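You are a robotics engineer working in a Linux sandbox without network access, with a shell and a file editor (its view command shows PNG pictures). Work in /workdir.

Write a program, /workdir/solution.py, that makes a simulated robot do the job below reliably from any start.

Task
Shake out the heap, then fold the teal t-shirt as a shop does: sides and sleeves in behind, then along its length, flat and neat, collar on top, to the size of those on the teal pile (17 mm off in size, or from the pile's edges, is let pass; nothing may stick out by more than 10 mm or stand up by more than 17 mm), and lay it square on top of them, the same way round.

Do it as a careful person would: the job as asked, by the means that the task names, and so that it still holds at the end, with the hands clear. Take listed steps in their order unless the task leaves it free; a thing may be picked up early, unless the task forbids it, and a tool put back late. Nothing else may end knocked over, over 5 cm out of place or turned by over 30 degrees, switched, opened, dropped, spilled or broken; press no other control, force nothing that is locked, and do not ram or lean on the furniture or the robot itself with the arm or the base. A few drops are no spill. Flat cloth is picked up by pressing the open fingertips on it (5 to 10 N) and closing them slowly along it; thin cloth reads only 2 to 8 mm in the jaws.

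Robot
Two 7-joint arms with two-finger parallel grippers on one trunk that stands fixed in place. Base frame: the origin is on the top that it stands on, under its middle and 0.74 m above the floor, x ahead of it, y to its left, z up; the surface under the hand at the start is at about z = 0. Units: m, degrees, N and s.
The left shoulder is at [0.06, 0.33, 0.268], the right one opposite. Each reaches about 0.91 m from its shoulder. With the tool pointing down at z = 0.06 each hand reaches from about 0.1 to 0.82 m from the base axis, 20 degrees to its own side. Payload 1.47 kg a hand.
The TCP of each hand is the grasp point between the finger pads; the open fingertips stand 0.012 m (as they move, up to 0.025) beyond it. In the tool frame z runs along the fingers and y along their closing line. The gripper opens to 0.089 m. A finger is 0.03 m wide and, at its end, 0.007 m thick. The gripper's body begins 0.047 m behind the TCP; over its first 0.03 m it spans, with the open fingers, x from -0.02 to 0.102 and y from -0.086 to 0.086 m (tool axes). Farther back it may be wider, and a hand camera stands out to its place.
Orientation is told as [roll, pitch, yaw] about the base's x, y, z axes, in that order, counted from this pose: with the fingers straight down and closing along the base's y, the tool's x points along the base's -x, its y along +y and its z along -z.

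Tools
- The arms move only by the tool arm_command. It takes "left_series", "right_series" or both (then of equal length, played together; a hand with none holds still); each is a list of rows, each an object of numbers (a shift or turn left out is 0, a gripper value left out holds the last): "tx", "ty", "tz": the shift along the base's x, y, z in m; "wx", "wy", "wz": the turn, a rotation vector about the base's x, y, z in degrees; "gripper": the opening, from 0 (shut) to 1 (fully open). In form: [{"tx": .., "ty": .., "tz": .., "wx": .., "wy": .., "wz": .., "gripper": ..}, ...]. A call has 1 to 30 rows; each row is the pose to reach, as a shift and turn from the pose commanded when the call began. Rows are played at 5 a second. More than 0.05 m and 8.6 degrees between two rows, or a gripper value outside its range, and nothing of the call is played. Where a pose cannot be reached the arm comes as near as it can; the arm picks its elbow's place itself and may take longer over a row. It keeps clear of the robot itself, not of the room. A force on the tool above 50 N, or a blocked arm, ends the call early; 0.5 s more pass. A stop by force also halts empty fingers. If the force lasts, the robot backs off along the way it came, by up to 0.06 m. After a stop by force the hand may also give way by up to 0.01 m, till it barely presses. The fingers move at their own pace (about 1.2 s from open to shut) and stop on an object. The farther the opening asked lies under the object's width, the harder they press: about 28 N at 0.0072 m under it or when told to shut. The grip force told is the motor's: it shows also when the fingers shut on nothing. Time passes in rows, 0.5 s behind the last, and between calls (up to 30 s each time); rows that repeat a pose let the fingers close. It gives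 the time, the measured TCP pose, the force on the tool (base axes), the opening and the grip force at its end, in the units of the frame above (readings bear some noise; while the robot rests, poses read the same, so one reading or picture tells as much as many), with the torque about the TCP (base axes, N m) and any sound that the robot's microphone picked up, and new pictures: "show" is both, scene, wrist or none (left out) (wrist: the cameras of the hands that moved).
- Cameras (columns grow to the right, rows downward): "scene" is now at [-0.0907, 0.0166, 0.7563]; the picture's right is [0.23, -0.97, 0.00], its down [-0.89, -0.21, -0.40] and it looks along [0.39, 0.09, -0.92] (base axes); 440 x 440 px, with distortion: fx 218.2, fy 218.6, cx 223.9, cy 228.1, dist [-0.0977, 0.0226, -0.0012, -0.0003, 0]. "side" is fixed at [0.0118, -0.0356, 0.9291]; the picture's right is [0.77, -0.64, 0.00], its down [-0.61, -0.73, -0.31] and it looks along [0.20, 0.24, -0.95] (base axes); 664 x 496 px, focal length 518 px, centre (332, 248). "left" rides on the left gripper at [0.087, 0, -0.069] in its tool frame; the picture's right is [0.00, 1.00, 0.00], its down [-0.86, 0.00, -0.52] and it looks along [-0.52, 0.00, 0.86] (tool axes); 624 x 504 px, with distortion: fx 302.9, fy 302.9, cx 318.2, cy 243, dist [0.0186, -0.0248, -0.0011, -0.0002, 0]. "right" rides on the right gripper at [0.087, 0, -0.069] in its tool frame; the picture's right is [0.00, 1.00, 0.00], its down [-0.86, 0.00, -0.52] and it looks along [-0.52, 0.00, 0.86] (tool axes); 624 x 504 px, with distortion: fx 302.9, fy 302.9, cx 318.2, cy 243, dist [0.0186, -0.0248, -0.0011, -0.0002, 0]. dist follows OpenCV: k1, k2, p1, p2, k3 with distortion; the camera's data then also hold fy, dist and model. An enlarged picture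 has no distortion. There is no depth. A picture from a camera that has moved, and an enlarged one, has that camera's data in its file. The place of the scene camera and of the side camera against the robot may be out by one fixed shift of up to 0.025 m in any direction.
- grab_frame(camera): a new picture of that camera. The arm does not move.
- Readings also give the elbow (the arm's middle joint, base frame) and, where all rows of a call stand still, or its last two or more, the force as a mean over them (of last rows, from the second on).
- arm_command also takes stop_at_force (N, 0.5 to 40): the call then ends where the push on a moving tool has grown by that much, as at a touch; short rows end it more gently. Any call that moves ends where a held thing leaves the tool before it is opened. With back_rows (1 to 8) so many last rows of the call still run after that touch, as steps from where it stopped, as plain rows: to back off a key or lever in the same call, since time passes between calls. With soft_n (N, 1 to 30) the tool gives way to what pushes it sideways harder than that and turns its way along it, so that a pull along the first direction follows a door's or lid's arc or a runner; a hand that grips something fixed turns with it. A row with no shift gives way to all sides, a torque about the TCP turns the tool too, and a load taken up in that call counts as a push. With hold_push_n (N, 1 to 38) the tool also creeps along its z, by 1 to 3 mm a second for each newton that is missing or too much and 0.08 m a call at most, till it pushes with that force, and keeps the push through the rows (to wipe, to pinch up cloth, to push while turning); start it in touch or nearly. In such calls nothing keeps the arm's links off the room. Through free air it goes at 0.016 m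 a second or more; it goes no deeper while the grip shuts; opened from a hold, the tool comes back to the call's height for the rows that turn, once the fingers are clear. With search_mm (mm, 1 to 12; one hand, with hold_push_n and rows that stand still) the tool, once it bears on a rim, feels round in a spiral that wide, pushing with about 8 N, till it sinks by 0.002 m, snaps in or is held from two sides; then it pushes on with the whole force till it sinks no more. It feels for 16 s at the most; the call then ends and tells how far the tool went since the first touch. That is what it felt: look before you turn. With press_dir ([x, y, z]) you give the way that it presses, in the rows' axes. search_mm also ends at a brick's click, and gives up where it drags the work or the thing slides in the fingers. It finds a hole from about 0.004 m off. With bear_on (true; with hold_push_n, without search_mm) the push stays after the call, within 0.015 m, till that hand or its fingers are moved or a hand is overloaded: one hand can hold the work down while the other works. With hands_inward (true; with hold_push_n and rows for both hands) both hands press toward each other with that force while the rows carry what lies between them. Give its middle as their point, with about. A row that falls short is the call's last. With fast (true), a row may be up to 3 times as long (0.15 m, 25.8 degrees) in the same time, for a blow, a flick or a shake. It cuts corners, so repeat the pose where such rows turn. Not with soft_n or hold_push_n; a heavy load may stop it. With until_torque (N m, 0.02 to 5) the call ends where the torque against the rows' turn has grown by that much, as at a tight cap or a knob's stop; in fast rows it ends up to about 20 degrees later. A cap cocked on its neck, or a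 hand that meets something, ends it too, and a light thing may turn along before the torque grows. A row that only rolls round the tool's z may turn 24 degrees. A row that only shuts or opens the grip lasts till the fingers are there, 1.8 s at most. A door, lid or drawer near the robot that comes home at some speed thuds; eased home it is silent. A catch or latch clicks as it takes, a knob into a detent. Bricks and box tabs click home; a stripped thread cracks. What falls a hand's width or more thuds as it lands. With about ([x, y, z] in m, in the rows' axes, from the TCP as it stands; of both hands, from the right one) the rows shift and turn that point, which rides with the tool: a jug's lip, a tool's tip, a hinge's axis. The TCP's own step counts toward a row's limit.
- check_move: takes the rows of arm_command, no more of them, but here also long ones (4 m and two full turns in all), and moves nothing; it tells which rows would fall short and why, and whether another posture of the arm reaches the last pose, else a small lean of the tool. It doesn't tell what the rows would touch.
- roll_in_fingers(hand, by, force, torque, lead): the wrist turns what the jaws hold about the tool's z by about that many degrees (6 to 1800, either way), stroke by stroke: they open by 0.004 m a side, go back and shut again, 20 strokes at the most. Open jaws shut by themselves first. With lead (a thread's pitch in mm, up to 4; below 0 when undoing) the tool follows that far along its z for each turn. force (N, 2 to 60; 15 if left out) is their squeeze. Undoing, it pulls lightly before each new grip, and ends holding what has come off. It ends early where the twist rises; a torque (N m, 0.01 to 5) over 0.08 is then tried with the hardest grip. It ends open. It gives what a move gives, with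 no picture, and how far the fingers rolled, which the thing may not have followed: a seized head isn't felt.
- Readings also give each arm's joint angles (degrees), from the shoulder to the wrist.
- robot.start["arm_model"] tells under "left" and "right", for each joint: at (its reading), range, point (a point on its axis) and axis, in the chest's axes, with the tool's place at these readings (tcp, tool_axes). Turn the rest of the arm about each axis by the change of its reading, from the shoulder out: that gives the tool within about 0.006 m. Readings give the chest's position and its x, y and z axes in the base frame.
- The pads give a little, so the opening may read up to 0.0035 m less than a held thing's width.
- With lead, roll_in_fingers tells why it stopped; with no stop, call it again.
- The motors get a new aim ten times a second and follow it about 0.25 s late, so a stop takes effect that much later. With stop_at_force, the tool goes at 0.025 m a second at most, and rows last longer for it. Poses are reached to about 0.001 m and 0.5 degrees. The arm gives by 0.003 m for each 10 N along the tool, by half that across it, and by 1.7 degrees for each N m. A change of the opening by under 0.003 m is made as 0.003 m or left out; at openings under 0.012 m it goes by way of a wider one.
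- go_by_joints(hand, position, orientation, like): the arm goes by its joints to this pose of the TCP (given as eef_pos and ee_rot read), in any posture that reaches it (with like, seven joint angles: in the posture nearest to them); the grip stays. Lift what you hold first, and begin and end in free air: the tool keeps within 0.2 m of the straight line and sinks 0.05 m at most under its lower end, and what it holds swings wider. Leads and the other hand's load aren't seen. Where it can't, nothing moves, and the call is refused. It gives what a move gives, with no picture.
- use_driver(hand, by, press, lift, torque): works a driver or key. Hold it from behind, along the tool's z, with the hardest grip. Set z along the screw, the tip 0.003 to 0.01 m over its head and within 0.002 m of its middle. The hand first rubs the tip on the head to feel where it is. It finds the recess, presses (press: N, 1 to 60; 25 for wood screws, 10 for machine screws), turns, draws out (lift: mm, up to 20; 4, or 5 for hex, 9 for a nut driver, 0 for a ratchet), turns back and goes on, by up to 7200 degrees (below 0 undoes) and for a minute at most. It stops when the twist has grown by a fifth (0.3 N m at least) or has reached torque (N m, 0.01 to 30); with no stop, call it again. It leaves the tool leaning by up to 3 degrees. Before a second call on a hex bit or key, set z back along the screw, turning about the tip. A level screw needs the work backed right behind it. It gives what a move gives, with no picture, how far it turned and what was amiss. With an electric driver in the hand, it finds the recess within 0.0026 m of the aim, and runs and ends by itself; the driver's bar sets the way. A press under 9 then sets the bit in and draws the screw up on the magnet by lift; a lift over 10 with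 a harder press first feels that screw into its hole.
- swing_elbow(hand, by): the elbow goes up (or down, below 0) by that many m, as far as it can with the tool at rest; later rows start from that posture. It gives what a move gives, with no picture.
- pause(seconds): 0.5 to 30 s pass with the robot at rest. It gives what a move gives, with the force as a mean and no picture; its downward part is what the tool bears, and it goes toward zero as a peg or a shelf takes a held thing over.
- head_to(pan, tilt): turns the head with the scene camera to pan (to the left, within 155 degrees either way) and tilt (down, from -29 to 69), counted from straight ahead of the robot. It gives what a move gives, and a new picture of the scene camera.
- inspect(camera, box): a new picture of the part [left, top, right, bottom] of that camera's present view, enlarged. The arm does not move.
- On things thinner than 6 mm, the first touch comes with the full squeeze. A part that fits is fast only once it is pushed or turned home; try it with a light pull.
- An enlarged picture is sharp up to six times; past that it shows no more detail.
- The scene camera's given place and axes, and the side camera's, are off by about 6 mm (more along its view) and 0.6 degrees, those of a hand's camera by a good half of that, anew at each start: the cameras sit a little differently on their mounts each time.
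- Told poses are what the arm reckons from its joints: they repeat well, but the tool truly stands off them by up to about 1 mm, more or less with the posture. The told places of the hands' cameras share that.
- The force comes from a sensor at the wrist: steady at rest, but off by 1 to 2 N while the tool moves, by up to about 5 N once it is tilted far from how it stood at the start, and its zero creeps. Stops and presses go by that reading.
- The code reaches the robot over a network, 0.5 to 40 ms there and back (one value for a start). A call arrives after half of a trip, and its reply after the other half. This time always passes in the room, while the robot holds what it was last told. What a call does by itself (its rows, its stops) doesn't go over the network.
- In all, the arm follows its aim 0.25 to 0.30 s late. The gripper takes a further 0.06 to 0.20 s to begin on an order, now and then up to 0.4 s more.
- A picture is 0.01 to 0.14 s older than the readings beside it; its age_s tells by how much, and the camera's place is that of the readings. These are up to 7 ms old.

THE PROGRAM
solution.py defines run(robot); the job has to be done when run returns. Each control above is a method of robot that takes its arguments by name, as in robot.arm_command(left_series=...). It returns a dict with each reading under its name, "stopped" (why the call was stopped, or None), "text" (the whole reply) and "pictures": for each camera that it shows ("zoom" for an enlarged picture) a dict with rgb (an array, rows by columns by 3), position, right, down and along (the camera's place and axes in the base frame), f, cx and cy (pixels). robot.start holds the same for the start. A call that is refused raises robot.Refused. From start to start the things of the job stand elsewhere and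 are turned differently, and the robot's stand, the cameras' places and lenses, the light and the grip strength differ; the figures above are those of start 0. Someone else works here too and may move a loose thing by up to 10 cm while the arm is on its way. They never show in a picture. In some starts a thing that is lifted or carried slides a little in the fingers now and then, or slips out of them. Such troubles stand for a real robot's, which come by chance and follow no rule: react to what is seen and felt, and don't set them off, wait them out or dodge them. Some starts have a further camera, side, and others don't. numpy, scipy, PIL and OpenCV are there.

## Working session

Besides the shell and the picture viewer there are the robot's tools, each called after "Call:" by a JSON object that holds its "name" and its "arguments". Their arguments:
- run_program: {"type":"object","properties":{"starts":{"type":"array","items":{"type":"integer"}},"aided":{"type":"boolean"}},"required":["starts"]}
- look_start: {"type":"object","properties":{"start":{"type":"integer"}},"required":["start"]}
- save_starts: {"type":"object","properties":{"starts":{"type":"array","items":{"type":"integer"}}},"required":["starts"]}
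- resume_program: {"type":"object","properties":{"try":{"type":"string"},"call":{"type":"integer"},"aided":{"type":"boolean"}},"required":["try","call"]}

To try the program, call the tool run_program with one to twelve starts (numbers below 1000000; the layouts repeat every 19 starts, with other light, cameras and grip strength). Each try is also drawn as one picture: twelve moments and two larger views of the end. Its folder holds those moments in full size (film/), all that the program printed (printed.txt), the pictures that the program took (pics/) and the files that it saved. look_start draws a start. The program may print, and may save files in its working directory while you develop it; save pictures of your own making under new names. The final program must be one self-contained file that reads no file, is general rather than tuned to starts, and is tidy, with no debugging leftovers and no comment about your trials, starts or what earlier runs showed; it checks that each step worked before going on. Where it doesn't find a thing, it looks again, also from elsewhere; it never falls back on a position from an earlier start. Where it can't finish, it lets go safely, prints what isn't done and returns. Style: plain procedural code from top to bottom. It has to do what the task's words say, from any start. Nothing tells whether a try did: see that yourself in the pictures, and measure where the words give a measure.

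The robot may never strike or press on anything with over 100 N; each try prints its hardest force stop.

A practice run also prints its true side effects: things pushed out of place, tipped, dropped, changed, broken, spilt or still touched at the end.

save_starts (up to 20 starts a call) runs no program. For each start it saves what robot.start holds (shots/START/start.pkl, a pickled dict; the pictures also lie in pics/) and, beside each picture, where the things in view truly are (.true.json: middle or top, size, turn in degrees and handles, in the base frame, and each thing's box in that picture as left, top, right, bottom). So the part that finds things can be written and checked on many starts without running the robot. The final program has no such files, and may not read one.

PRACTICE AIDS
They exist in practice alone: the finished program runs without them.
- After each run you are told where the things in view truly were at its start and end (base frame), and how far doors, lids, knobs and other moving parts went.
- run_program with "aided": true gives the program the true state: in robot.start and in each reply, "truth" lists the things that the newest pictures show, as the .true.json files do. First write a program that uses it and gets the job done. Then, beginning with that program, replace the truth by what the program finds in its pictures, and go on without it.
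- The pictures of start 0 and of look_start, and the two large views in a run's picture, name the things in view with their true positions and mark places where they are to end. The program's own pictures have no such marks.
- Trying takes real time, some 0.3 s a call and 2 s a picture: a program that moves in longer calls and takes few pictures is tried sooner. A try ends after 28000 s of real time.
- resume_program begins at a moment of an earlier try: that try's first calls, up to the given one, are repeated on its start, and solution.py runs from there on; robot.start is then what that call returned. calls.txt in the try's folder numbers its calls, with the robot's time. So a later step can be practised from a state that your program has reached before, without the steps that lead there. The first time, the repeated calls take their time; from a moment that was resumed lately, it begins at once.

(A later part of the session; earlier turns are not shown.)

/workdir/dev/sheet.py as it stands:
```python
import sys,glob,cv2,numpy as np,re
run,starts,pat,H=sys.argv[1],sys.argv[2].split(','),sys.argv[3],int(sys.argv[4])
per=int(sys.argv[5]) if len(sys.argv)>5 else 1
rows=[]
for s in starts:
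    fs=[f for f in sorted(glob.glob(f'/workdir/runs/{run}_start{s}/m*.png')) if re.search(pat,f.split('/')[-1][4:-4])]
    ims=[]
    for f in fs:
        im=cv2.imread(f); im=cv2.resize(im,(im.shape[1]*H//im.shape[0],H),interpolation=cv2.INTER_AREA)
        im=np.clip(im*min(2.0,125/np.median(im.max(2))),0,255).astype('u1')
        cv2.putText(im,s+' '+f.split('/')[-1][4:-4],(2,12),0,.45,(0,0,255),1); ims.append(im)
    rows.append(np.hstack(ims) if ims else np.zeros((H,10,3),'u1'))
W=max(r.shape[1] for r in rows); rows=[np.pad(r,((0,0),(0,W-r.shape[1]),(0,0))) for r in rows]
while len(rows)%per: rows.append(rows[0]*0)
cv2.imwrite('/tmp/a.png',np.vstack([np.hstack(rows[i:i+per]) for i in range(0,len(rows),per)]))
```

```bash
cd /workdir; for s in 0 11 16 1 2; do echo "## $s"; grep -v "press\|^pinched\|^over\|^   edge\|^laid\|^shirt\|^hang\|^stretch" runs/026_start$s/log.txt | cut -c1-210 | tail -n +4; done
```

```text
## 0
work place [0.41 0.  ] -180 -0.096
== spread 18.4
both ends: room -0.234 {'left': [0.07, 0.01, 0.0, 27.68, -35.42, -18.58], 'right': [0.25, 0.12, 0.0, 33.62, 0.0, 0.0]}
draw left [0.495 0.261] 0.025 1
      swing left 29.0 [0.101 0.11  0.119]
      swing left 30.9 [0.093 0.102 0.111]
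      swing left 33.3 [0.098 0.104 0.11 ]
== lay_by_hem 80.5
hem 0.299 [[0.581, 0.14], [0.557, -0.158]] area 0.1023
hem room 0.025 {'left': [0.565, 0.121, 0.002, -94.604, 0.0, 0.0], 'right': [0.544, -0.137, 0.002, 85.396, 0.0, 0.0]}
== fold_sides 109.3
open -179 [0.629 0.005] width 0.323 lengths [0.413 0.405] 0.431 sleeves [0.195 0.207] area 0.1377
side 0.092 [0.07  0.069 0.068 0.069 0.074 0.103 0.094] 0.103
turn over: room 0.025 {'right': ([0.311, -0.19, 0.001, 1.0, -9.998, -0.175], [0.308, 0.01, 0.012, 1.0, 0.0, 0.0]), 'left': ([0.607, -0.152, 0.001, 1.0, 19.997, 0.349], [0.604, -0.009, 0.008, 1.0, 19.997, 0.349]
side 0.092 [ 0.004  0.006  0.005  0.004  0.001  0.002 -0.002] 0.006
side 0.09 [0.059 0.059 0.06  0.064 0.105 0.092 0.071] 0.115
turn over: room 0.025 {'left': ([0.336, 0.196, 0.001, 1.0, 0.0, 0.0], [0.339, -0.024, 0.012, 1.0, 9.998, 0.175]), 'right': ([0.619, 0.145, 0.001, 181.0, 19.997, 0.349], [0.621, 0.029, 0.008, 181.0, 19.997, 0.34
side 0.09 [ 0.002  0.006  0.005  0.005 -0.     0.001  0.001] 0.007
== fold_length 149.9
strip widths [0.182 0.188 0.188 0.18  0.182] length 0.435
turn over: room 0.016 {'right': ([0.633, -0.065, 0.001, -88.0, -5.996, -0.209], [0.253, -0.079, 0.016, -88.0, 0.0, 0.0]), 'left': ([0.632, 0.081, 0.001, 92.0, -5.996, -0.209], [0.244, 0.067, 0.016, 92.0, 0.0, 0
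      swing right 170.5 [0.026 0.036 0.045]
      swing right 172.5 [0.044 0.053]
relief packet median 0.033 p95 0.039 p99.5 0.042
      swing right 199.3 [0.03  0.037 0.044]
      swing right 201.9 [0.043 0.05 ]
relief packet median 0.027 p95 0.033 p99.5 0.034
== carry 203.9
packet 0.227 0.192 fill 0.9 -177.5
pile {'centre': [0.131, 0.544], 'up': [0.97, -0.244], 'length': 0.226, 'width': 0.182, 'top': 0.039, 'disc': [0.105, 0.55]} -14.1
landing [0.351 0.384] 0.0 211.6
drag left 0.025 [0.131, 0.544, 0.02, 75.887, -4.877, -19.396] [0.351, 0.384, 0.02, 75.888, -4.876, -19.396]
   z 0.031 -0.1
   z 0.023 7.3
   z 0.0154 24.6
   F [-9.7  7.  22.3]
   >> 223.0 stopped in row 2 (left hand): the held thing left the tool; the commanded pose is now the measured one [([0.0281, 0.333, 0.564], [0.3498, 0.3788, 0.1207]), ([-0.01, -0.3761, 0.5538], [0.4251, -0.348
pile {'centre': [0.33, 0.395], 'up': [0.971, -0.238], 'length': 0.243, 'width': 0.191, 'top': 0.039, 'disc': [0.315, 0.399]} -13.7
carry 0.012 {'left': ([0.429, 0.077, 0.001, 92.5, 0.436, -9.99], [0.25, 0.492, 0.051, 76.251, -2.377, -9.713]), 'right': ([0.436, -0.067, 0.001, 92.5, -0.872, 19.981], [0.214, 0.346, 0.051, 76.251, 4.753, 19.42
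      swing left 230.1 [0.029 0.041 0.052]
      swing left 232.1 [0.051 0.054 0.057]
down t 245.6 | l [0.248, 0.48, 0.079] F4.9 gap 0.0053 q[-6, -30, -41, 166, -19, 47, 47] | r [0.216, 0.351, 0.082] F3.1 gap 0.0073 q[85, 41, -10, 89, 12, 29, -6]
      swing left 246.5 [0.096 0.096 0.096]
      swing left 251.5 [0.17  0.174 0.188]
   >> 252.5 right hand out of reach, approached as far as the arm can: row 1 (row 1: the arm would meet the other arm; short by 0.008 m and 0.0 degrees) 
!! Halt an arm was stopped
      swing left 253.4 [0.2   0.2   0.201]
      swing left 255.8 [0.196 0.203]
      swing left 258.6 [0.185 0.185 0.184]
      swing right 263.1 [0.033 0.055 0.076]
      swing right 265.1 [0.073 0.092 0.108]
      swing right 267.2 [0.075 0.075 0.075]
end t 268.4 | l [0.376, 0.514, 0.225] F0.3 gap 0.0888 q[26, -37, -49, 140, -31, 65, 26] | r [0.425, -0.349, 0.225] F-0.2 gap 0.0884 q[17, -25, -18, 141, -9, 57, 7]
## 11
work place [0.39 0.  ] -180 -0.097
== spread 18.5
both ends: room -0.237 {'right': [0.06, 0.01, 0.0, 28.06, -35.3, -18.82], 'left': [0.25, 0.12, 0.0, 32.85, 0.0, 0.0]}
draw left [0.492 0.262] 0.025 1
      swing left 29.1 [0.096 0.104 0.112]
      swing left 31.2 [0.098 0.106 0.114]
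      swing left 33.4 [0.096 0.103 0.109]
      swing left 35.8 [0.098 0.1   0.102]
== lay_by_hem 77.4
hem 0.301 [[0.525, 0.188], [0.545, -0.112]] area 0.0962
hem room 0.025 {'left': [0.512, 0.167, 0.002, -86.186, 0.0, 0.0], 'right': [0.529, -0.093, 0.002, 93.814, 0.0, 0.0]}
== fold_sides 106.7
open -180 [0.609 0.003] width 0.328 lengths [0.423 0.41 ] 0.439 sleeves [0.21  0.198] area 0.1428
side 0.092 [0.072 0.072 0.071 0.072 0.079 0.115 0.104] 0.118
turn over: room 0.025 {'left': ([0.296, -0.203, 0.001, 0.5, 0.0, 0.0], [0.294, 0.025, 0.012, 0.5, 0.0, 0.0]), 'right': ([0.591, -0.156, 0.001, 0.5, 0.0, 0.0], [0.589, -0.009, 0.008, 0.5, 0.0, 0.0])}
side 0.092 [-0.008 -0.004 -0.003 -0.001 -0.002  0.001  0.003] 0.003
side 0.094 [0.058 0.058 0.061 0.061 0.093 0.098 0.079] 0.1
turn over: room 0.025 {'right': ([0.294, 0.189, 0.001, 0.5, 0.0, 0.0], [0.295, -0.008, 0.012, 0.5, 0.0, 0.0]), 'left': ([0.593, 0.148, 0.001, 0.5, 0.0, 0.0], [0.594, 0.03, 0.008, 0.5, 0.0, 0.0])}
side 0.094 [ 0.005  0.003 -0.002 -0.01  -0.017 -0.021 -0.022] 0.005
== fold_length 162.6
strip widths [0.181 0.184 0.181 0.182 0.187] length 0.443
turn over: room 0.011 {'right': ([0.616, -0.06, 0.001, -84.5, -5.014, -10.529], [0.223, -0.098, 0.016, -84.5, 0.958, -9.954]), 'left': ([0.607, 0.088, 0.001, 95.5, -5.972, -0.575], [0.204, 0.05, 0.016, 95.5, 0.
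      swing right 188.2 [0.02  0.029 0.039]
      swing left 191.0 [0.071 0.087 0.102]
      swing right 191.9 [0.038 0.047 0.057]
      swing right 194.0 [0.06  0.07  0.079]
relief packet median 0.034 p95 0.048 p99.5 0.051
relief packet median 0.029 p95 0.036 p99.5 0.039
== carry 227.4
packet 0.225 0.193 fill 0.888 -174.5
      swing left 230.5 [0.065 0.083 0.103]
      swing left 232.7 [0.082 0.101 0.118]
      swing left 234.8 [0.094 0.114 0.136]
      swing left 237.1 [0.111 0.134 0.157]
      swing left 239.7 [0.089 0.114 0.143]
      swing left 242.3 [0.1   0.131 0.161]
      swing left 244.4 [0.131 0.156]
pile {'centre': [0.096, 0.529], 'up': [0.9, -0.436], 'length': 0.229, 'width': 0.183, 'top': 0.041, 'disc': [0.072, 0.541]} -25.9
landing [0.356 0.369] 0.0 245.2
drag left 0.025 [0.096, 0.529, 0.02, 64.127, -10.909, -22.494] [0.356, 0.369, 0.02, 64.128, -10.909, -22.494]
   z 0.0325 0.2
   z 0.0245 3.7
   z 0.0165 20.7
   F [-8.3  4.5 19.6]
   >> 256.9 stopped in row 2 (left hand): the held thing left the tool; the commanded pose is now the measured one [([0.0901, 0.249, 0.5531], [0.3541, 0.366, 0.1231]), ([-0.01, -0.349, 0.557], [0.4253, -0.3487,
      swing left 257.9 [0.088 0.147 0.191]
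      swing left 261.0 [0.159 0.193 0.224]
      swing left 263.1 [0.088 0.118 0.158]
pile {'centre': [0.351, 0.374], 'up': [0.902, -0.433], 'length': 0.227, 'width': 0.183, 'top': 0.041, 'disc': [0.328, 0.385]} -25.6
carry 0.015 {'left': ([0.396, 0.067, 0.001, 95.5, 1.438, -14.931], [0.294, 0.484, 0.053, 64.36, -6.491, -13.523]), 'right': ([0.41, -0.077, 0.001, 95.5, -1.438, 14.931], [0.229, 0.349, 0.053, 64.36, 6.491, 13.5
      swing left 265.8 [0.119 0.116 0.112]
      swing left 281.2 [0.027 0.03  0.033]
      swing left 283.7 [0.037 0.039 0.039]
down t 284.6 | l [0.291, 0.477, 0.082] F3.1 gap 0.004 q[-6, -14, -31, 155, 0, 50, 28] | r [0.234, 0.357, 0.082] F2.5 gap 0.0064 q[73, 46, 3, 79, -8, 40, 17]
      swing left 288.0 [0.053 0.068 0.079]
== neaten 289.8
      swing right 295.2 [0.037 0.051 0.066]
relief piled median 0.033 p95 0.043 p99.5 0.046
   >> 316.0 stopped in row 2 (left hand): the held thing left the tool; the commanded pose is now the measured one [([0.0349, 0.3589, 0.5629], [0.3998, 0.3981, 0.1196]), ([-0.009, -0.389, 0.5511], [0.4255, -0.3
      swing left 318.2 [0.085 0.106 0.13 ]
      swing left 320.1 [0.097 0.118]
      swing left 321.8 [0.096 0.113 0.128]
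      swing left 323.7 [0.104 0.104]
relief piled median 0.028 p95 0.035 p99.5 0.038
      swing left 343.9 [0.061 0.09  0.121]
      swing left 346.4 [0.076 0.107 0.14 ]
      swing left 348.3 [0.1   0.139 0.178]
      swing left 350.5 [0.152 0.135 0.118]
relief piled median 0.028 p95 0.035 p99.5 0.036
== put_back 351.7
drag left 0.025 [0.351, 0.374, 0.02, 64.36, -10.818, -22.538] [0.096, 0.529, 0.02, 64.128, -10.909, -22.494]
   z 0.0525 0.9
   z 0.0445 0.1
   z 0.0365 1.4
   z 0.0285 12.9
   z 0.0242 25.6
   F [ 1.  -0.1 -0.3]
relief patted median 0.008 p95 0.028 p99.5 0.057
end t 372.5 | l [0.377, 0.513, 0.225] F0.0 gap 0.0884 q[-47, -24, 15, 141, 8, 57, -6] | r [0.426, -0.348, 0.225] F0.4 gap 0.0888 q[25, -26, -25, 141, -13, 58, 11]
## 16
work place [0.39 0.  ] -180 -0.097
== spread 17.9
both ends: room -0.234 {'left': [0.07, 0.0, 0.0, 33.78, -33.25, -22.24], 'right': [0.25, 0.11, 0.0, 27.37, 0.0, 0.0]}
draw left [0.497 0.257] 0.025 1
      swing left 28.6 [0.094 0.103 0.111]
      swing left 30.7 [0.092 0.1   0.107]
      swing left 33.0 [0.096 0.102 0.107]
change hands: room 0.016 ('left', 'right') {'left': [0.59, 0.0, 0.01, -31.91, 0.0, -0.0], 'right': [0.19, 0.0, 0.01, 68.5, 0.0, 0.0]} 67.1
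      swing left 79.9 [0.1   0.119 0.131]
both ends: room 0.025 {'right': [0.59, 0.01, 0.0, -1.04, 0.0, 0.0], 'left': [0.2, 0.01, 0.0, 2.1, 0.0, 0.0]}
change hands: room 0.016 ('left', 'right') {'left': [0.59, 0.0, 0.01, -31.91, 0.0, -0.0], 'right': [0.19, 0.0, 0.01, 68.5, 0.0, 0.0]} 102.4
both ends: room 0.025 {'right': [0.59, -0.0, 0.0, -3.09, 0.0, 0.0], 'left': [0.18, -0.01, 0.0, 4.03, 0.0, 0.0]}
== lay_by_hem 137.6
      swing right 140.4 [0.031 0.038 0.044]
      swing right 142.2 [0.043 0.051 0.058]
      swing right 144.4 [0.057 0.064 0.07 ]
      swing right 146.8 [0.044 0.049 0.054]
hem 0.304 [[0.543, 0.172], [0.549, -0.132]] area 0.0968
hem room 0.025 {'left': [0.529, 0.152, 0.002, -88.869, 0.0, 0.0], 'right': [0.534, -0.112, 0.002, 91.131, 0.0, 0.0]}
== fold_sides 169.8
      swing right 173.6 [0.046 0.054]
open 177 [ 0.604 -0.004] width 0.32 lengths [0.408 0.398] 0.427 sleeves [0.205 0.18 ] area 0.1347
!! Spoilt the shirt lies face up
end t 178.1 | l [0.376, 0.514, 0.225] F-0.1 gap 0.0889 q[-16, -24, -12, 142, -6, 56, 5] | r [0.426, -0.349, 0.224] F0.2 gap 0.0889 q[22, -25, -22, 141, -11, 57, 9]
## 1
work place [0.46 0.23] -20 -0.121
== spread 18.7
both ends: room 0.02 {'right': [0.38, 0.31, 0.0, 10.34, 19.68, 3.59], 'left': [0.59, 0.26, 0.0, -8.82, 0.0, 0.0]}
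      swing right 31.8 [0.033 0.033 0.033]
      swing right 46.1 [0.028 0.03  0.032]
change hands: room 0.016 ('left', 'right') {'left': [0.63, 0.2, 0.01, -12.68, 0.0, -0.0], 'right': [0.29, 0.14, 0.01, 63.49, 0.0, 0.0]} 57.1
both ends: room 0.023 {'right': [0.63, 0.2, 0.0, -6.82, 39.72, -4.75], 'left': [0.29, 0.13, 0.0, 26.41, 0.0, 0.0]}
change hands: room 0.016 ('left', 'right') {'left': [0.63, 0.2, 0.01, -12.68, 0.0, -0.0], 'right': [0.29, 0.14, 0.01, 63.49, 0.0, 0.0]} 88.1
both ends: room 0.025 {'right': [0.67, 0.21, 0.0, 9.42, 49.33, 8.19], 'left': [0.25, 0.12, 0.0, 14.83, 0.0, 0.0]}
      swing left 125.9 [0.02  0.033 0.046]
== lay_by_hem 132.6
      swing left 139.1 [0.088 0.093 0.097]
      swing left 141.5 [0.073 0.076 0.079]
hem 0.312 [[0.406, 0.431], [0.26, 0.155]] area 0.0931
hem room 0.025 {'left': [0.409, 0.407, 0.002, 62.122, 0.0, 0.0], 'right': [0.282, 0.166, 0.002, 62.122, 0.0, 0.0]}
== fold_sides 167.2
      swing left 170.5 [0.034 0.041 0.048]
      swing left 172.3 [0.048 0.057 0.065]
      swing left 174.4 [0.065 0.073 0.081]
      swing left 176.4 [0.031 0.039]
open -20 [0.252 0.299] width 0.318 lengths [0.402 0.407] 0.428 sleeves [0.196 0.199] area 0.1336
!! Spoilt the shirt lies face up
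end t 180.6 | l [0.377, 0.514, 0.225] F0.6 gap 0.0888 q[-29, -23, -1, 142, 0, 56, 0] | r [0.426, -0.349, 0.225] F0.4 gap 0.0888 q[-6, -23, 3, 141, 1, 56, -1]
## 2
pile {'centre': [0.224, -0.099], 'up': [-0.867, 0.498], 'length': 0.227, 'width': 0.183, 'top': 0.045, 'disc': [0.246, -0.112]} 150.1
work place [0.43 0.2 ] -10 -0.12
== spread 21.0
both ends: room 0.014 {'right': [0.37, 0.31, 0.0, -7.41, 19.83, -2.58], 'left': [0.59, 0.26, 0.0, -19.77, 0.0, 0.0]}
      swing right 44.2 [0.042 0.047 0.052]
      swing right 46.5 [0.031 0.033 0.035]
change hands: room 0.016 ('left', 'right') {'left': [0.57, 0.18, 0.01, -16.26, 0.0, -0.0], 'right': [0.17, 0.1, 0.01, 74.99, 0.0, 0.0]} 56.4
both ends: room 0.025 {'right': [0.56, 0.19, 0.0, 11.19, 9.81, 1.94], 'left': [0.15, 0.09, 0.0, 16.0, -19.23, -5.51]}
change hands: room 0.016 ('left', 'right') {'left': [0.57, 0.18, 0.01, -16.26, 0.0, -0.0], 'right': [0.17, 0.1, 0.01, 74.99, 0.0, 0.0]} 92.4
      swing left 103.3 [0.025 0.037]
both ends: room 0.025 {'right': [0.56, 0.18, 0.0, 4.71, 9.97, 0.82], 'left': [0.18, 0.1, 0.0, 19.18, -18.89, -6.57]}
      swing left 126.5 [0.029 0.049 0.07 ]
      swing left 129.6 [0.091 0.114 0.104]
      swing right 130.4 [0.028 0.036 0.034]
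== lay_by_hem 135.0
      swing right 139.3 [0.028 0.041]
hem 0.318 [[0.31, 0.382], [0.258, 0.068]] area 0.1021
hem room 0.025 {'left': [0.321, 0.36, 0.002, 80.597, -1.634, -9.866], 'right': [0.275, 0.086, 0.002, 80.597, 0.0, 0.0]}
== fold_sides 166.0
      swing right 170.8 [0.033 0.039 0.045]
      swing left 172.7 [0.025 0.03 ]
      swing right 173.6 [0.044 0.049]
open -7 [0.21  0.244] width 0.329 lengths [0.424 0.423] 0.445 sleeves [0.202 0.21 ] area 0.1451
side 0.092 [0.071 0.072 0.072 0.073 0.084 0.109 0.094] 0.11
turn over: room 0.025 {'left': ([0.553, 0.396, 0.001, -7.5, 0.0, -0.0], [0.526, 0.184, 0.012, -7.5, 0.0, 0.0]), 'right': ([0.248, 0.398, 0.001, 122.5, -16.119, 25.302], [0.229, 0.254, 0.008, 122.5, -5.373, 8.43
      swing right 195.2 [0.049 0.061 0.071]
      swing right 197.4 [0.069 0.069 0.069]
      swing left 201.1 [0.048 0.051 0.057]
      swing left 202.9 [0.057 0.063 0.069]
      swing left 205.0 [0.069 0.075]
side 0.092 [-0.009 -0.001  0.003  0.004  0.004  0.005  0.006] 0.006
side 0.089 [0.071 0.07  0.07  0.071 0.074 0.108 0.091] 0.119
turn over: room 0.025 {'left': ([0.495, 0.009, 0.001, -7.5, 0.0, 0.0], [0.523, 0.227, 0.012, -7.5, 0.0, 0.0]), 'right': ([0.209, 0.088, 0.001, -7.5, 0.0, 0.0], [0.228, 0.233, 0.008, -7.5, 0.0, 0.0])}
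side 0.089 [-0.002 -0.003 -0.009 -0.018 -0.026 -0.029 -0.03 ] -0.0
== fold_length 236.4
strip widths [0.172 0.18  0.175 0.174 0.174] length 0.447
turn over: room -0.02 {'left': ([0.213, 0.304, 0.001, -93.0, 3.375, -50.245], [0.619, 0.282, 0.016, -93.0, -2.617, -49.931]), 'right': ([0.205, 0.17, 0.001, 87.0, 5.992, -0.314], [0.614, 0.148, 0.016, 87.0, 0.0
!! Spoilt the hem is out of reach
end t 242.4 | l [0.377, 0.513, 0.224] F-0.1 gap 0.0887 q[-47, -24, 16, 141, 8, 57, -6] | r [0.425, -0.35, 0.225] F0.1 gap 0.0884 q[6, -24, -8, 141, -4, 57, 3]
```

```bash
cd /workdir
ls runs | grep -E "^02[23]"; cat runs/022_start*/log.txt | cut -c1-200 | head -60; tail -n 62 runs/022_start0/solution.py 2>/dev/null
```

```text
022_start0
022_start11
022_start16
022_start3
023_start0
023_start11
023_start16
023_start3
pile 10.3 [([0.129, 0.545, 0.031], -105.0), ([0.139, 0.545, 0.01], -108.0)]
   elbow left [0.14 0.16 0.5 ] [-0.1577, 0.17, 0.3918] 10.3
      -> [0.115, 0.1459, 0.4959] 13.2 [-107.7, -50.2, -3.6, 142.4, 19.0, 97.5, -113.2]
   press {'l': (0.0, 0.041)}
   press {'l': (-0.1, 0.0372)}
   press {'l': (-0.2, 0.0334)}
   press {'l': (0.5, 0.0296)}
   F [-1.3  0.1  3.6]
pile 26.9 [([0.134, 0.544, 0.031], -105.0), ([0.143, 0.544, 0.01], -108.0)]
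   elbow left [-0.09  0.22  0.5 ] [0.2451, 0.1101, 0.344] 26.9
      -> [-0.0882, 0.214, 0.4989] 29.4 [-37.9, -49.3, 0.7, 140.5, -16.5, 94.9, 109.2]
   press {'l': (0.2, 0.041)}
   press {'l': (-0.1, 0.036)}
   press {'l': (0.1, 0.031)}
   press {'l': (2.9, 0.026)}
   F [-3.6  1.5  8.5]
pile 43.0 [([0.15, 0.541, 0.031], -105.0), ([0.159, 0.541, 0.01], -108.0)]
pile 9.9 [([0.098, 0.528, 0.031], -117.0), ([0.107, 0.532, 0.01], -120.0)]
push [0.405 0.407] -32 t -0.014 beta 8
   slack [0.051 0.051 0.051 0.051 0.051 0.051 0.051 0.051 0.051 0.051]
   elbow left [0.14 0.16 0.5 ] [-0.156, 0.1672, 0.3921] 9.9
      -> [0.115, 0.146, 0.4959] 12.0 [-107.6, -50.3, -3.7, 142.6, 19.1, 97.3, -113.2]
   F [ 0.5  0.2 -0.3]
   >> 21.6 stopped in row 26 (left hand): the force on the tool passed its limit at 50 N (the readings are from after the stop); the commanded pose is now the measured one [([0.09, 0.3889, 0.5581], [0
Traceback (most recent call last):
  File "solution.py", line 1445, in run
    push(robot, c, a, C, A, False, 28)
    ~~~~^^^^^^^^^^^^^^^^^^^^^^^^^^^^^^
  File "solution.py", line 1419, in push
    glide(robot, *[{'left': W} for W in V[1:]], step=0.02)
    ~~~~~^^^^^^^^^^^^^^^^^^^^^^^^^^^^^^^^^^^^^^^^^^^^^^^^^
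  File "solution.py", line 277, in glide
    play(robot, {h: np.array(V) for h, V in rows.items()}, gaps, **options)
    ~~~~^^^^^^^^^^^^^^^^^^^^^^^^^^^^^^^^^^^^^^^^^^^^^^^^^^^^^^^^^^^^^^^^^^^
  File "solution.py", line 250, in play
    raise Halt('an arm was stopped')
<run_path>.Halt: an arm was stopped

pile 10.1 [([0.104, 0.534, 0.031], -59.0), ([0.11, 0.539, 0.01], -62.0)]
push [0.433 0.508] -4 t 0.05 beta -18
   slack [0.051 0.051 0.051 0.051 0.051 0.051 0.051 0.051 0.051 0.051]
   elbow left [0.14 0.16 0.5 ] [-0.1559, 0.1679, 0.393] 10.1
      -> [0.1151, 0.1471, 0.497] 12.2 [-107.8, -50.0, -3.7, 142.4, 19.2, 97.5, -113.2]
   F [0.4 0.  1.9]
   F [ 0.3 -0.1  1.9]
pile 26.7 [([0.447, 0.574, 0.031], -73.0), ([0.442, 0.584, 0.01], -76.0)]
push [0.172 0.549] 28 t 0.031 beta -17
   slack [-0.015  0.009  0.044  0.058  0.058  0.058  0.058  0.058  0.058  0.058]
   travel room -0.015 2
   elbow left [-0.07  0.27  0.53] [0.0551, 0.1169, 0.4761] 26.7
      -> [-0.0739, 0.268, 0.5273] 28.6 [-24.9, -39.9, -0.5, 140.7, -0.3, 61.2, 0.3]
   F [ 0.2 -0.7  0.5]
   F [ 4.  -0.5  7.3]
pile 41.7 [([0.182, 0.531, 0.028], -55.0), ([0.31, 0.571, 0.01], -69.0)]
push [0.104 0.534] 31 t 0.088 beta -35
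   slack [0.058 0.058 0.058 0.058 0.058 0.058 0.058 0.058 0.058 0.058]
   elbow left [0.08 0.16 0.51] [-0.109, 0.1881, 0.468] 41.7
      -> [0.0579, 0.156, 0.5089] 44.1 [-90.4, -46.0, -3.2, 139.0, 15.0, 91.5, -104.9]
   >> 48.0 stopped in row 3 (left hand): the force on the tool passed its limit at 50 N (the readings are from after the stop); the commanded pose is now the measured one [([0.1181, 0.4792, 0.519], [0
Traceback (most recent call last):


def push(robot, c, a, C, A, wide, lean):
    sign = np.sign((C - c) @ unit(a))
    Cs, As = slide(c, a, C, A, np.linspace(0, 1, 9))
    u = sign * unit(As)
    v = Cs[1] - Cs[0]; um = normed(u[0] + u[1])
    t = (-0.115 * (v @ left_of(um)) - 0.08 ** 2 * np.radians(As[1] - As[0])) / (v @ um)
    log('push', np.round(C, 3), round(A), 't', round(t, 3), 'beta', round(wrap(angle(v) - angle(um))))
    t = np.clip(t, -0.04, 0.04) if wide else t
    p = Cs - (0.115 + (0.012 if wide else 0.007)) * u + t * left_of(u)
    p = np.vstack([p[0] - 0.025 * u[0], p]); u = np.vstack([u[0], u])
    if wide:
        ways = [np.c_[p, np.full(len(p), 0.005), angle(u) + f, lean * u] for f in (0, 180, -180)]
    else:
        ways = [np.c_[p, np.full(len(p), 0.004), angle(left_of(u)) + f, -sign * lean * left_of(u)] for f in (0, 180, -180)]
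    for V in ways:
        V[:, 3] = np.unwrap(V[:, 3], period=360); V[:, 3] += stance('left', V[0], 0, V[0, 3])[3] - V[0, 3]
    V = max(ways, key=lambda V: slack('left', V).min())
    log('   slack', np.round(slack('left', V), 3))
    travel(robot, {'left': raised(V[0], 0.08)}, FULL if wide else 0.0)
    glide(robot, {'left': V[0], 'rows': 3})
    log('   F', force('left'))
    glide(robot, *[{'left': W} for W in V[1:]], step=0.02)
    log('   F', force('left'))
    glide(robot, {'left': V[-1] - np.r_[0.015 * u[-1], 0, 0, 0, 0]}, {'left': V[-1] - np.r_[0.02 * u[-1], -0.08, 0, 0, 0]})


def run(robot):
    try:
        k = which(robot)
        S.update(aim={}, model=robot.start['arm_model'], chest=robot.start['chest position'], seen=None, places={})
        S['edges'] = [(unit(a), o, w) for a, o, w in ((0., .72, 'back'), (180., .08, False), (-90., .46, 'end'))]
        take_reading(robot.start, HANDS)
        for h in HANDS[::-1]:
            jump(robot, h, resting(h))
        c0, a0 = c, a = pile_truth(robot, np.array([0.13, 0.53]))
        if k == 0:
            for f in (5.0, 20.0):
                V = stance('left', c, 0.041, a + 90, 25 * unit(a - 90))
                travel(robot, {'left': raised(V, 0.06)}, FULL)
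                press(robot, {'left': V}, f)
                V = S['aim']['left'] + np.r_[0.025 * unit(a), 0, 0, 0, 0]
                glide(robot, {'left': V}, step=0.008); log('   F', force('left'))
                glide(robot, {'left': raised(V, 0.06)})
                c, a = pile_truth(robot, c)
            return
        beta = {16: -18, 3: -5, 11: 8}[k]; turn = {16: -35, 3: -20, 11: -5}[k]
        C, A = c + 0.33 * unit(a + beta + turn / 2), a + turn
        push(robot, c, a, C, A, False, 28)
        c, a = pile_truth(robot, C)
        Cs, As = slide(c, a, c0, a0, np.array([0.8]))
        push(robot, c, a, Cs[0], As[0], True, 25)
        c, a = pile_truth(robot, Cs[0])
        push(robot, c, a, c0, a0, True, 25)
        c, a = pile_truth(robot, c0)
    except Exception:
        log(traceback.format_exc())
```

```bash
cd /workdir && grep -H "hang top" runs/026_start*/log.txt; python3 dev/sheet.py 026 0,11,16,1,2 'hang|turned|first' 230 1
```

```text
runs/026_start0/log.txt:hang top -0.005 print 475
runs/026_start1/log.txt:hang top -0.026 print 534
runs/026_start1/log.txt:hang top -0.012 print 182
runs/026_start1/log.txt:hang top -0.021 print 84
runs/026_start11/log.txt:hang top -0.009 print 447
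runs/026_start16/log.txt:hang top -0.033 print 0
runs/026_start16/log.txt:hang top -0.037 print 10
runs/026_start16/log.txt:hang top -0.032 print 0
runs/026_start2/log.txt:hang top -0.013 print 51
runs/026_start2/log.txt:hang top -0.031 print 788
runs/026_start2/log.txt:hang top -0.026 print 0
```

View /tmp/a.png

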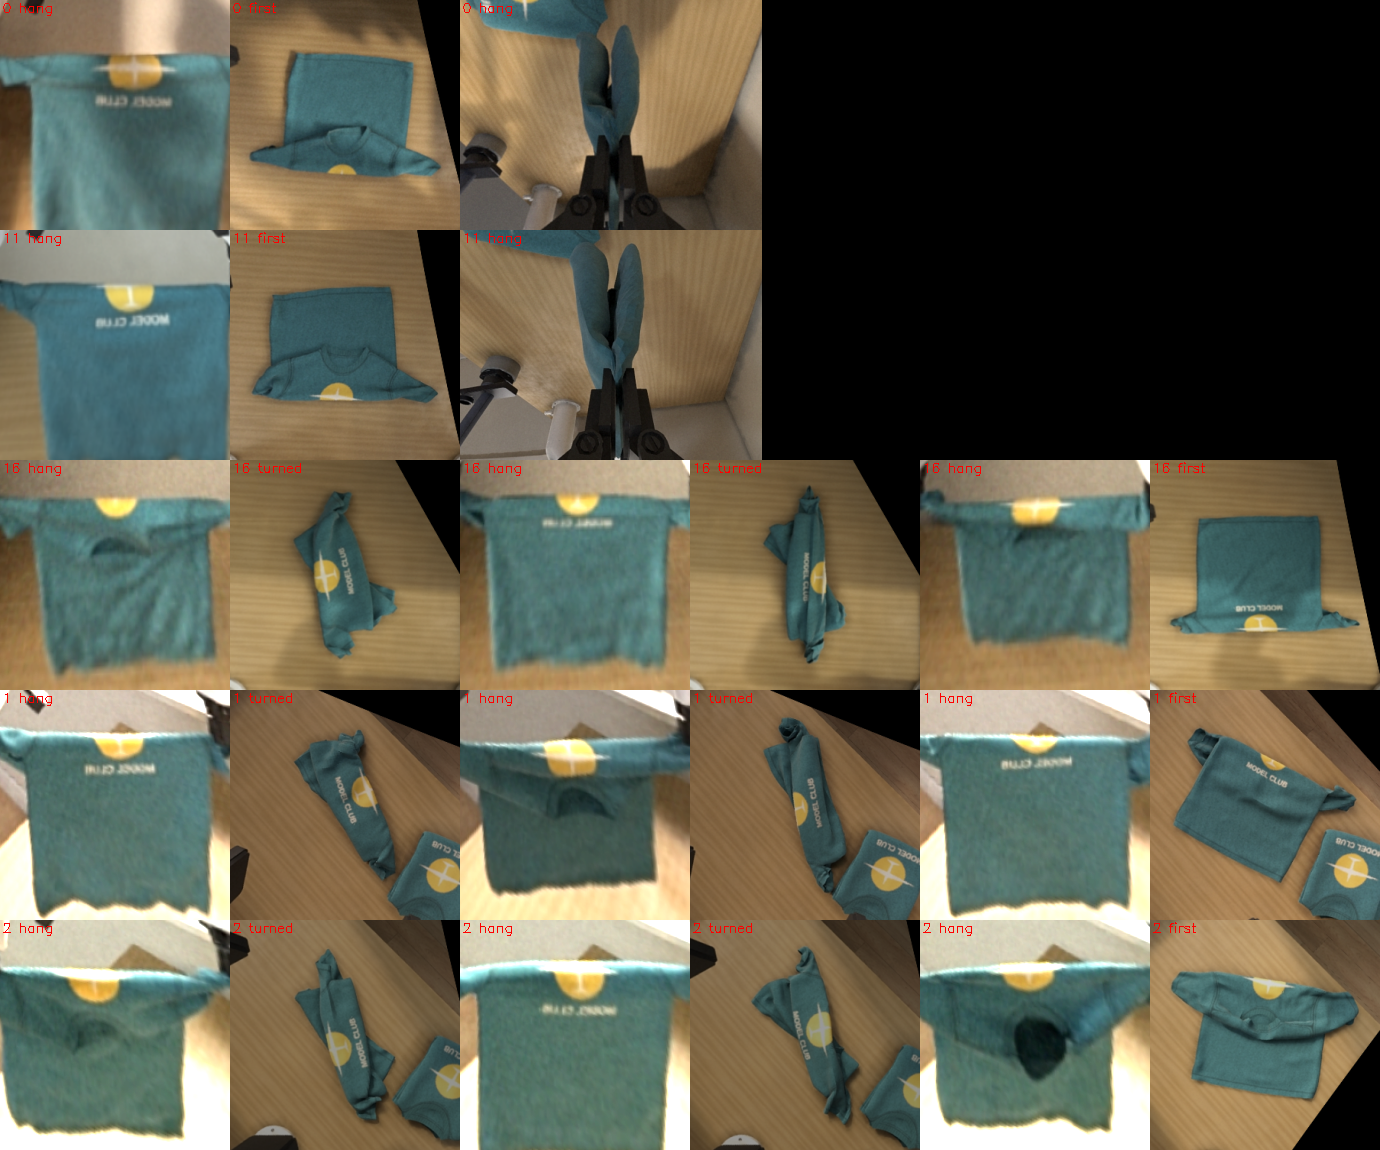

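```bash
cd /workdir && cat runs/022_start11/log.txt | sed -n 1,8p | cut -c1-420; echo; cat runs/022_start3/log.txt | cut -c1-420 | head -30; grep -n "" runs/022_start11/calls.txt | tail -4 | cut -c1-300; cat runs/023_start*/log.txt | grep -v "elbow\|->" | cut -c1-150 | head -60
```

```text
pile 9.9 [([0.098, 0.528, 0.031], -117.0), ([0.107, 0.532, 0.01], -120.0)]
push [0.405 0.407] -32 t -0.014 beta 8
   slack [0.051 0.051 0.051 0.051 0.051 0.051 0.051 0.051 0.051 0.051]
   elbow left [0.14 0.16 0.5 ] [-0.156, 0.1672, 0.3921] 9.9
      -> [0.115, 0.146, 0.4959] 12.0 [-107.6, -50.3, -3.7, 142.6, 19.1, 97.3, -113.2]
   F [ 0.5  0.2 -0.3]
   >> 21.6 stopped in row 26 (left hand): the force on the tool passed its limit at 50 N (the readings are from after the stop); the commanded pose is now the measured one [([0.09, 0.3889, 0.5581], [0.2605, 0.4708, 0.0369]), ([-0.0099, -0.324, 0.5569], [0.4257, -0.3495, 0.225])]
Traceback (most recent call last):

pile 10.0 [([0.089, 0.508, 0.031], -95.0), ([0.099, 0.507, 0.01], -97.0)]
push [0.399 0.395] -25 t 0.017 beta -5
   slack [0.051 0.051 0.051 0.051 0.051 0.051 0.051 0.051 0.051 0.051]
   elbow left [0.14 0.16 0.5 ] [-0.1551, 0.167, 0.3939] 10.0
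      -> [0.1161, 0.148, 0.4969] 12.1 [-107.9, -50.0, -3.5, 142.3, 19.1, 97.5, -113.3]
   F [-0.1 -0.1  0.1]
   F [-7.4  3.1 14.2]
pile 27.5 [([0.391, 0.372, 0.031], -126.0), ([0.386, 0.382, 0.01], -128.0)]
push [0.155 0.494] -11 t -0.003 beta -4
   slack [0.058 0.058 0.058 0.058 0.058 0.058 0.058 0.058 0.058 0.058]
   elbow left [-0.13  0.35  0.5 ] [-0.0179, 0.0719, 0.3931] 27.5
      -> [-0.125, 0.3409, 0.501] 30.5 [3.5, -48.7, 0.7, 143.8, -12.6, 72.5, 47.7]
   F [-0.1 -0.2  0.4]
   F [ 3.2 -1.5  6.7]
   >> 40.1 stopped in row 3 (left hand): the held thing left the tool; the commanded pose is now the measured one [([0.052, 0.3448, 0.5651], [0.2952, 0.4686, 0.1109]), ([-0.0099, -0.326, 0.557], [0.4252, -0.3492, 0.2249])]
Traceback (most recent call last):
  File "solution.py", line 1448, in run
    push(robot, c, a, Cs[0], As[0], True, 25)
    ~~~~^^^^^^^^^^^^^^^^^^^^^^^^^^^^^^^^^^^^^
  File "solution.py", line 1421, in push
    glide(robot, {'left': V[-1] - np.r_[0.015 * u[-1], 0, 0, 0, 0]}, {'left': V[-1] - np.r_[0.02 * u[-1], -0.08, 0, 0, 0]})
    ~~~~~^^^^^^^^^^^^^^^^^^^^^^^^^^^^^^^^^^^^^^^^^^^^^^^^^^^^^^^^^^^^^^^^^^^^^^^^^^^^^^^^^^^^^^^^^^^^^^^^^^^^^^^^^^^^^^^^^^
  File "solution.py", line 277, in glide
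    play(robot, {h: np.array(V) for h, V in rows.items()}, gaps, **options)
    ~~~~^^^^^^^^^^^^^^^^^^^^^^^^^^^^^^^^^^^^^^^^^^^^^^^^^^^^^^^^^^^^^^^^^^^
  File "solution.py", line 255, in play
    raise Slip([dict({h: V[i] for h, V in rows.items()}, gap=next(iter(gaps.values()))[i]) for i in range(k, count)])
<run_path>.Slip: [{'left': array([  0.29934681,   0.46846436,   0.085     , -11.2       ,
       -24.52387888,   4.85585878]), 'gap': None}]

5:5 12.0 s go_by_joints
6:6 15.0 s arm_command
7:7 16.1 s arm_command
8:8 21.6 s arm_command
pile 10.7 [([0.129, 0.545, 0.031], -105.0), ([0.139, 0.545, 0.01], -108.0)]
drag [0.375 0.373] -45 lean 15 0.018
   z 0.029 0.9
   z 0.023 6.4
   z 0.017 21.2
   z 0.0129 33.7
   >> 20.2 stopped in row 4 (left hand): the force on the tool passed its limit at 50 N (the readings are from after the stop); the commanded pose is 
Traceback (most recent call last):
  File "solution.py", line 1433, in run
    drag(robot, c, a, C, A, N, gap)
    ~~~~^^^^^^^^^^^^^^^^^^^^^^^^^^^
  File "solution.py", line 1417, in drag
    glide(robot, *[{'left': raised(W, dz)} for W in part], step=0.025)
    ~~~~~^^^^^^^^^^^^^^^^^^^^^^^^^^^^^^^^^^^^^^^^^^^^^^^^^^^^^^^^^^^^^
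  File "solution.py", line 277, in glide
    play(robot, {h: np.array(V) for h, V in rows.items()}, gaps, **options)
    ~~~~^^^^^^^^^^^^^^^^^^^^^^^^^^^^^^^^^^^^^^^^^^^^^^^^^^^^^^^^^^^^^^^^^^^
  File "solution.py", line 250, in play
    raise Halt('an arm was stopped')
<run_path>.Halt: an arm was stopped

pile 11.0 [([0.098, 0.528, 0.031], -117.0), ([0.107, 0.532, 0.01], -120.0)]
drag [0.377 0.418] -32 lean 20 0.018
   z 0.029 5.4
   z 0.023 23.1
   F [-7.5  1.5 21.5]
   F [-10.3   3.7  23.1]
   >> 23.1 stopped in row 2 (left hand): the held thing left the tool; the commanded pose is now the measured one [([0.041, 0.4649, 0.5331], [0.3738, 
Traceback (most recent call last):
  File "solution.py", line 1433, in run
    drag(robot, c, a, C, A, N, gap)
    ~~~~^^^^^^^^^^^^^^^^^^^^^^^^^^^
  File "solution.py", line 1419, in drag
    glide(robot, {'left': raised(V[-1], 0.05)})
    ~~~~~^^^^^^^^^^^^^^^^^^^^^^^^^^^^^^^^^^^^^^
  File "solution.py", line 277, in glide
    play(robot, {h: np.array(V) for h, V in rows.items()}, gaps, **options)
    ~~~~^^^^^^^^^^^^^^^^^^^^^^^^^^^^^^^^^^^^^^^^^^^^^^^^^^^^^^^^^^^^^^^^^^^
  File "solution.py", line 255, in play
    raise Slip([dict({h: V[i] for h, V in rows.items()}, gap=next(iter(gaps.values()))[i]) for i in range(k, count)])
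<run_path>.Slip: [{'left': array([  0.37712527,   0.41804963,   0.085     ,  58.        ,
       -10.59838528, -16.96096192]), 'gap': None}]

pile 9.8 [([0.104, 0.534, 0.031], -59.0), ([0.11, 0.539, 0.01], -62.0)]
drag [0.404 0.529] 3 lean 20 0.018
   z 0.029 1.0
   z 0.023 7.3
   z 0.017 22.6
   F [-7.7 -1.1 20.5]
   F [-8.5 -0.1 18.9]
   >> 24.3 stopped in row 2 (left hand): the held thing left the tool; the commanded pose is now the measured one [([0.1839, 0.2951, 0.5358], [0.404, 
Traceback (most recent call last):
  File "solution.py", line 1433, in run
    drag(robot, c, a, C, A, N, gap)
    ~~~~^^^^^^^^^^^^^^^^^^^^^^^^^^^
  File "solution.py", line 1419, in drag
    glide(robot, {'left': raised(V[-1], 0.05)})
    ~~~~~^^^^^^^^^^^^^^^^^^^^^^^^^^^^^^^^^^^^^^
  File "solution.py", line 277, in glide
    play(robot, {h: np.array(V) for h, V in rows.items()}, gaps, **options)
```

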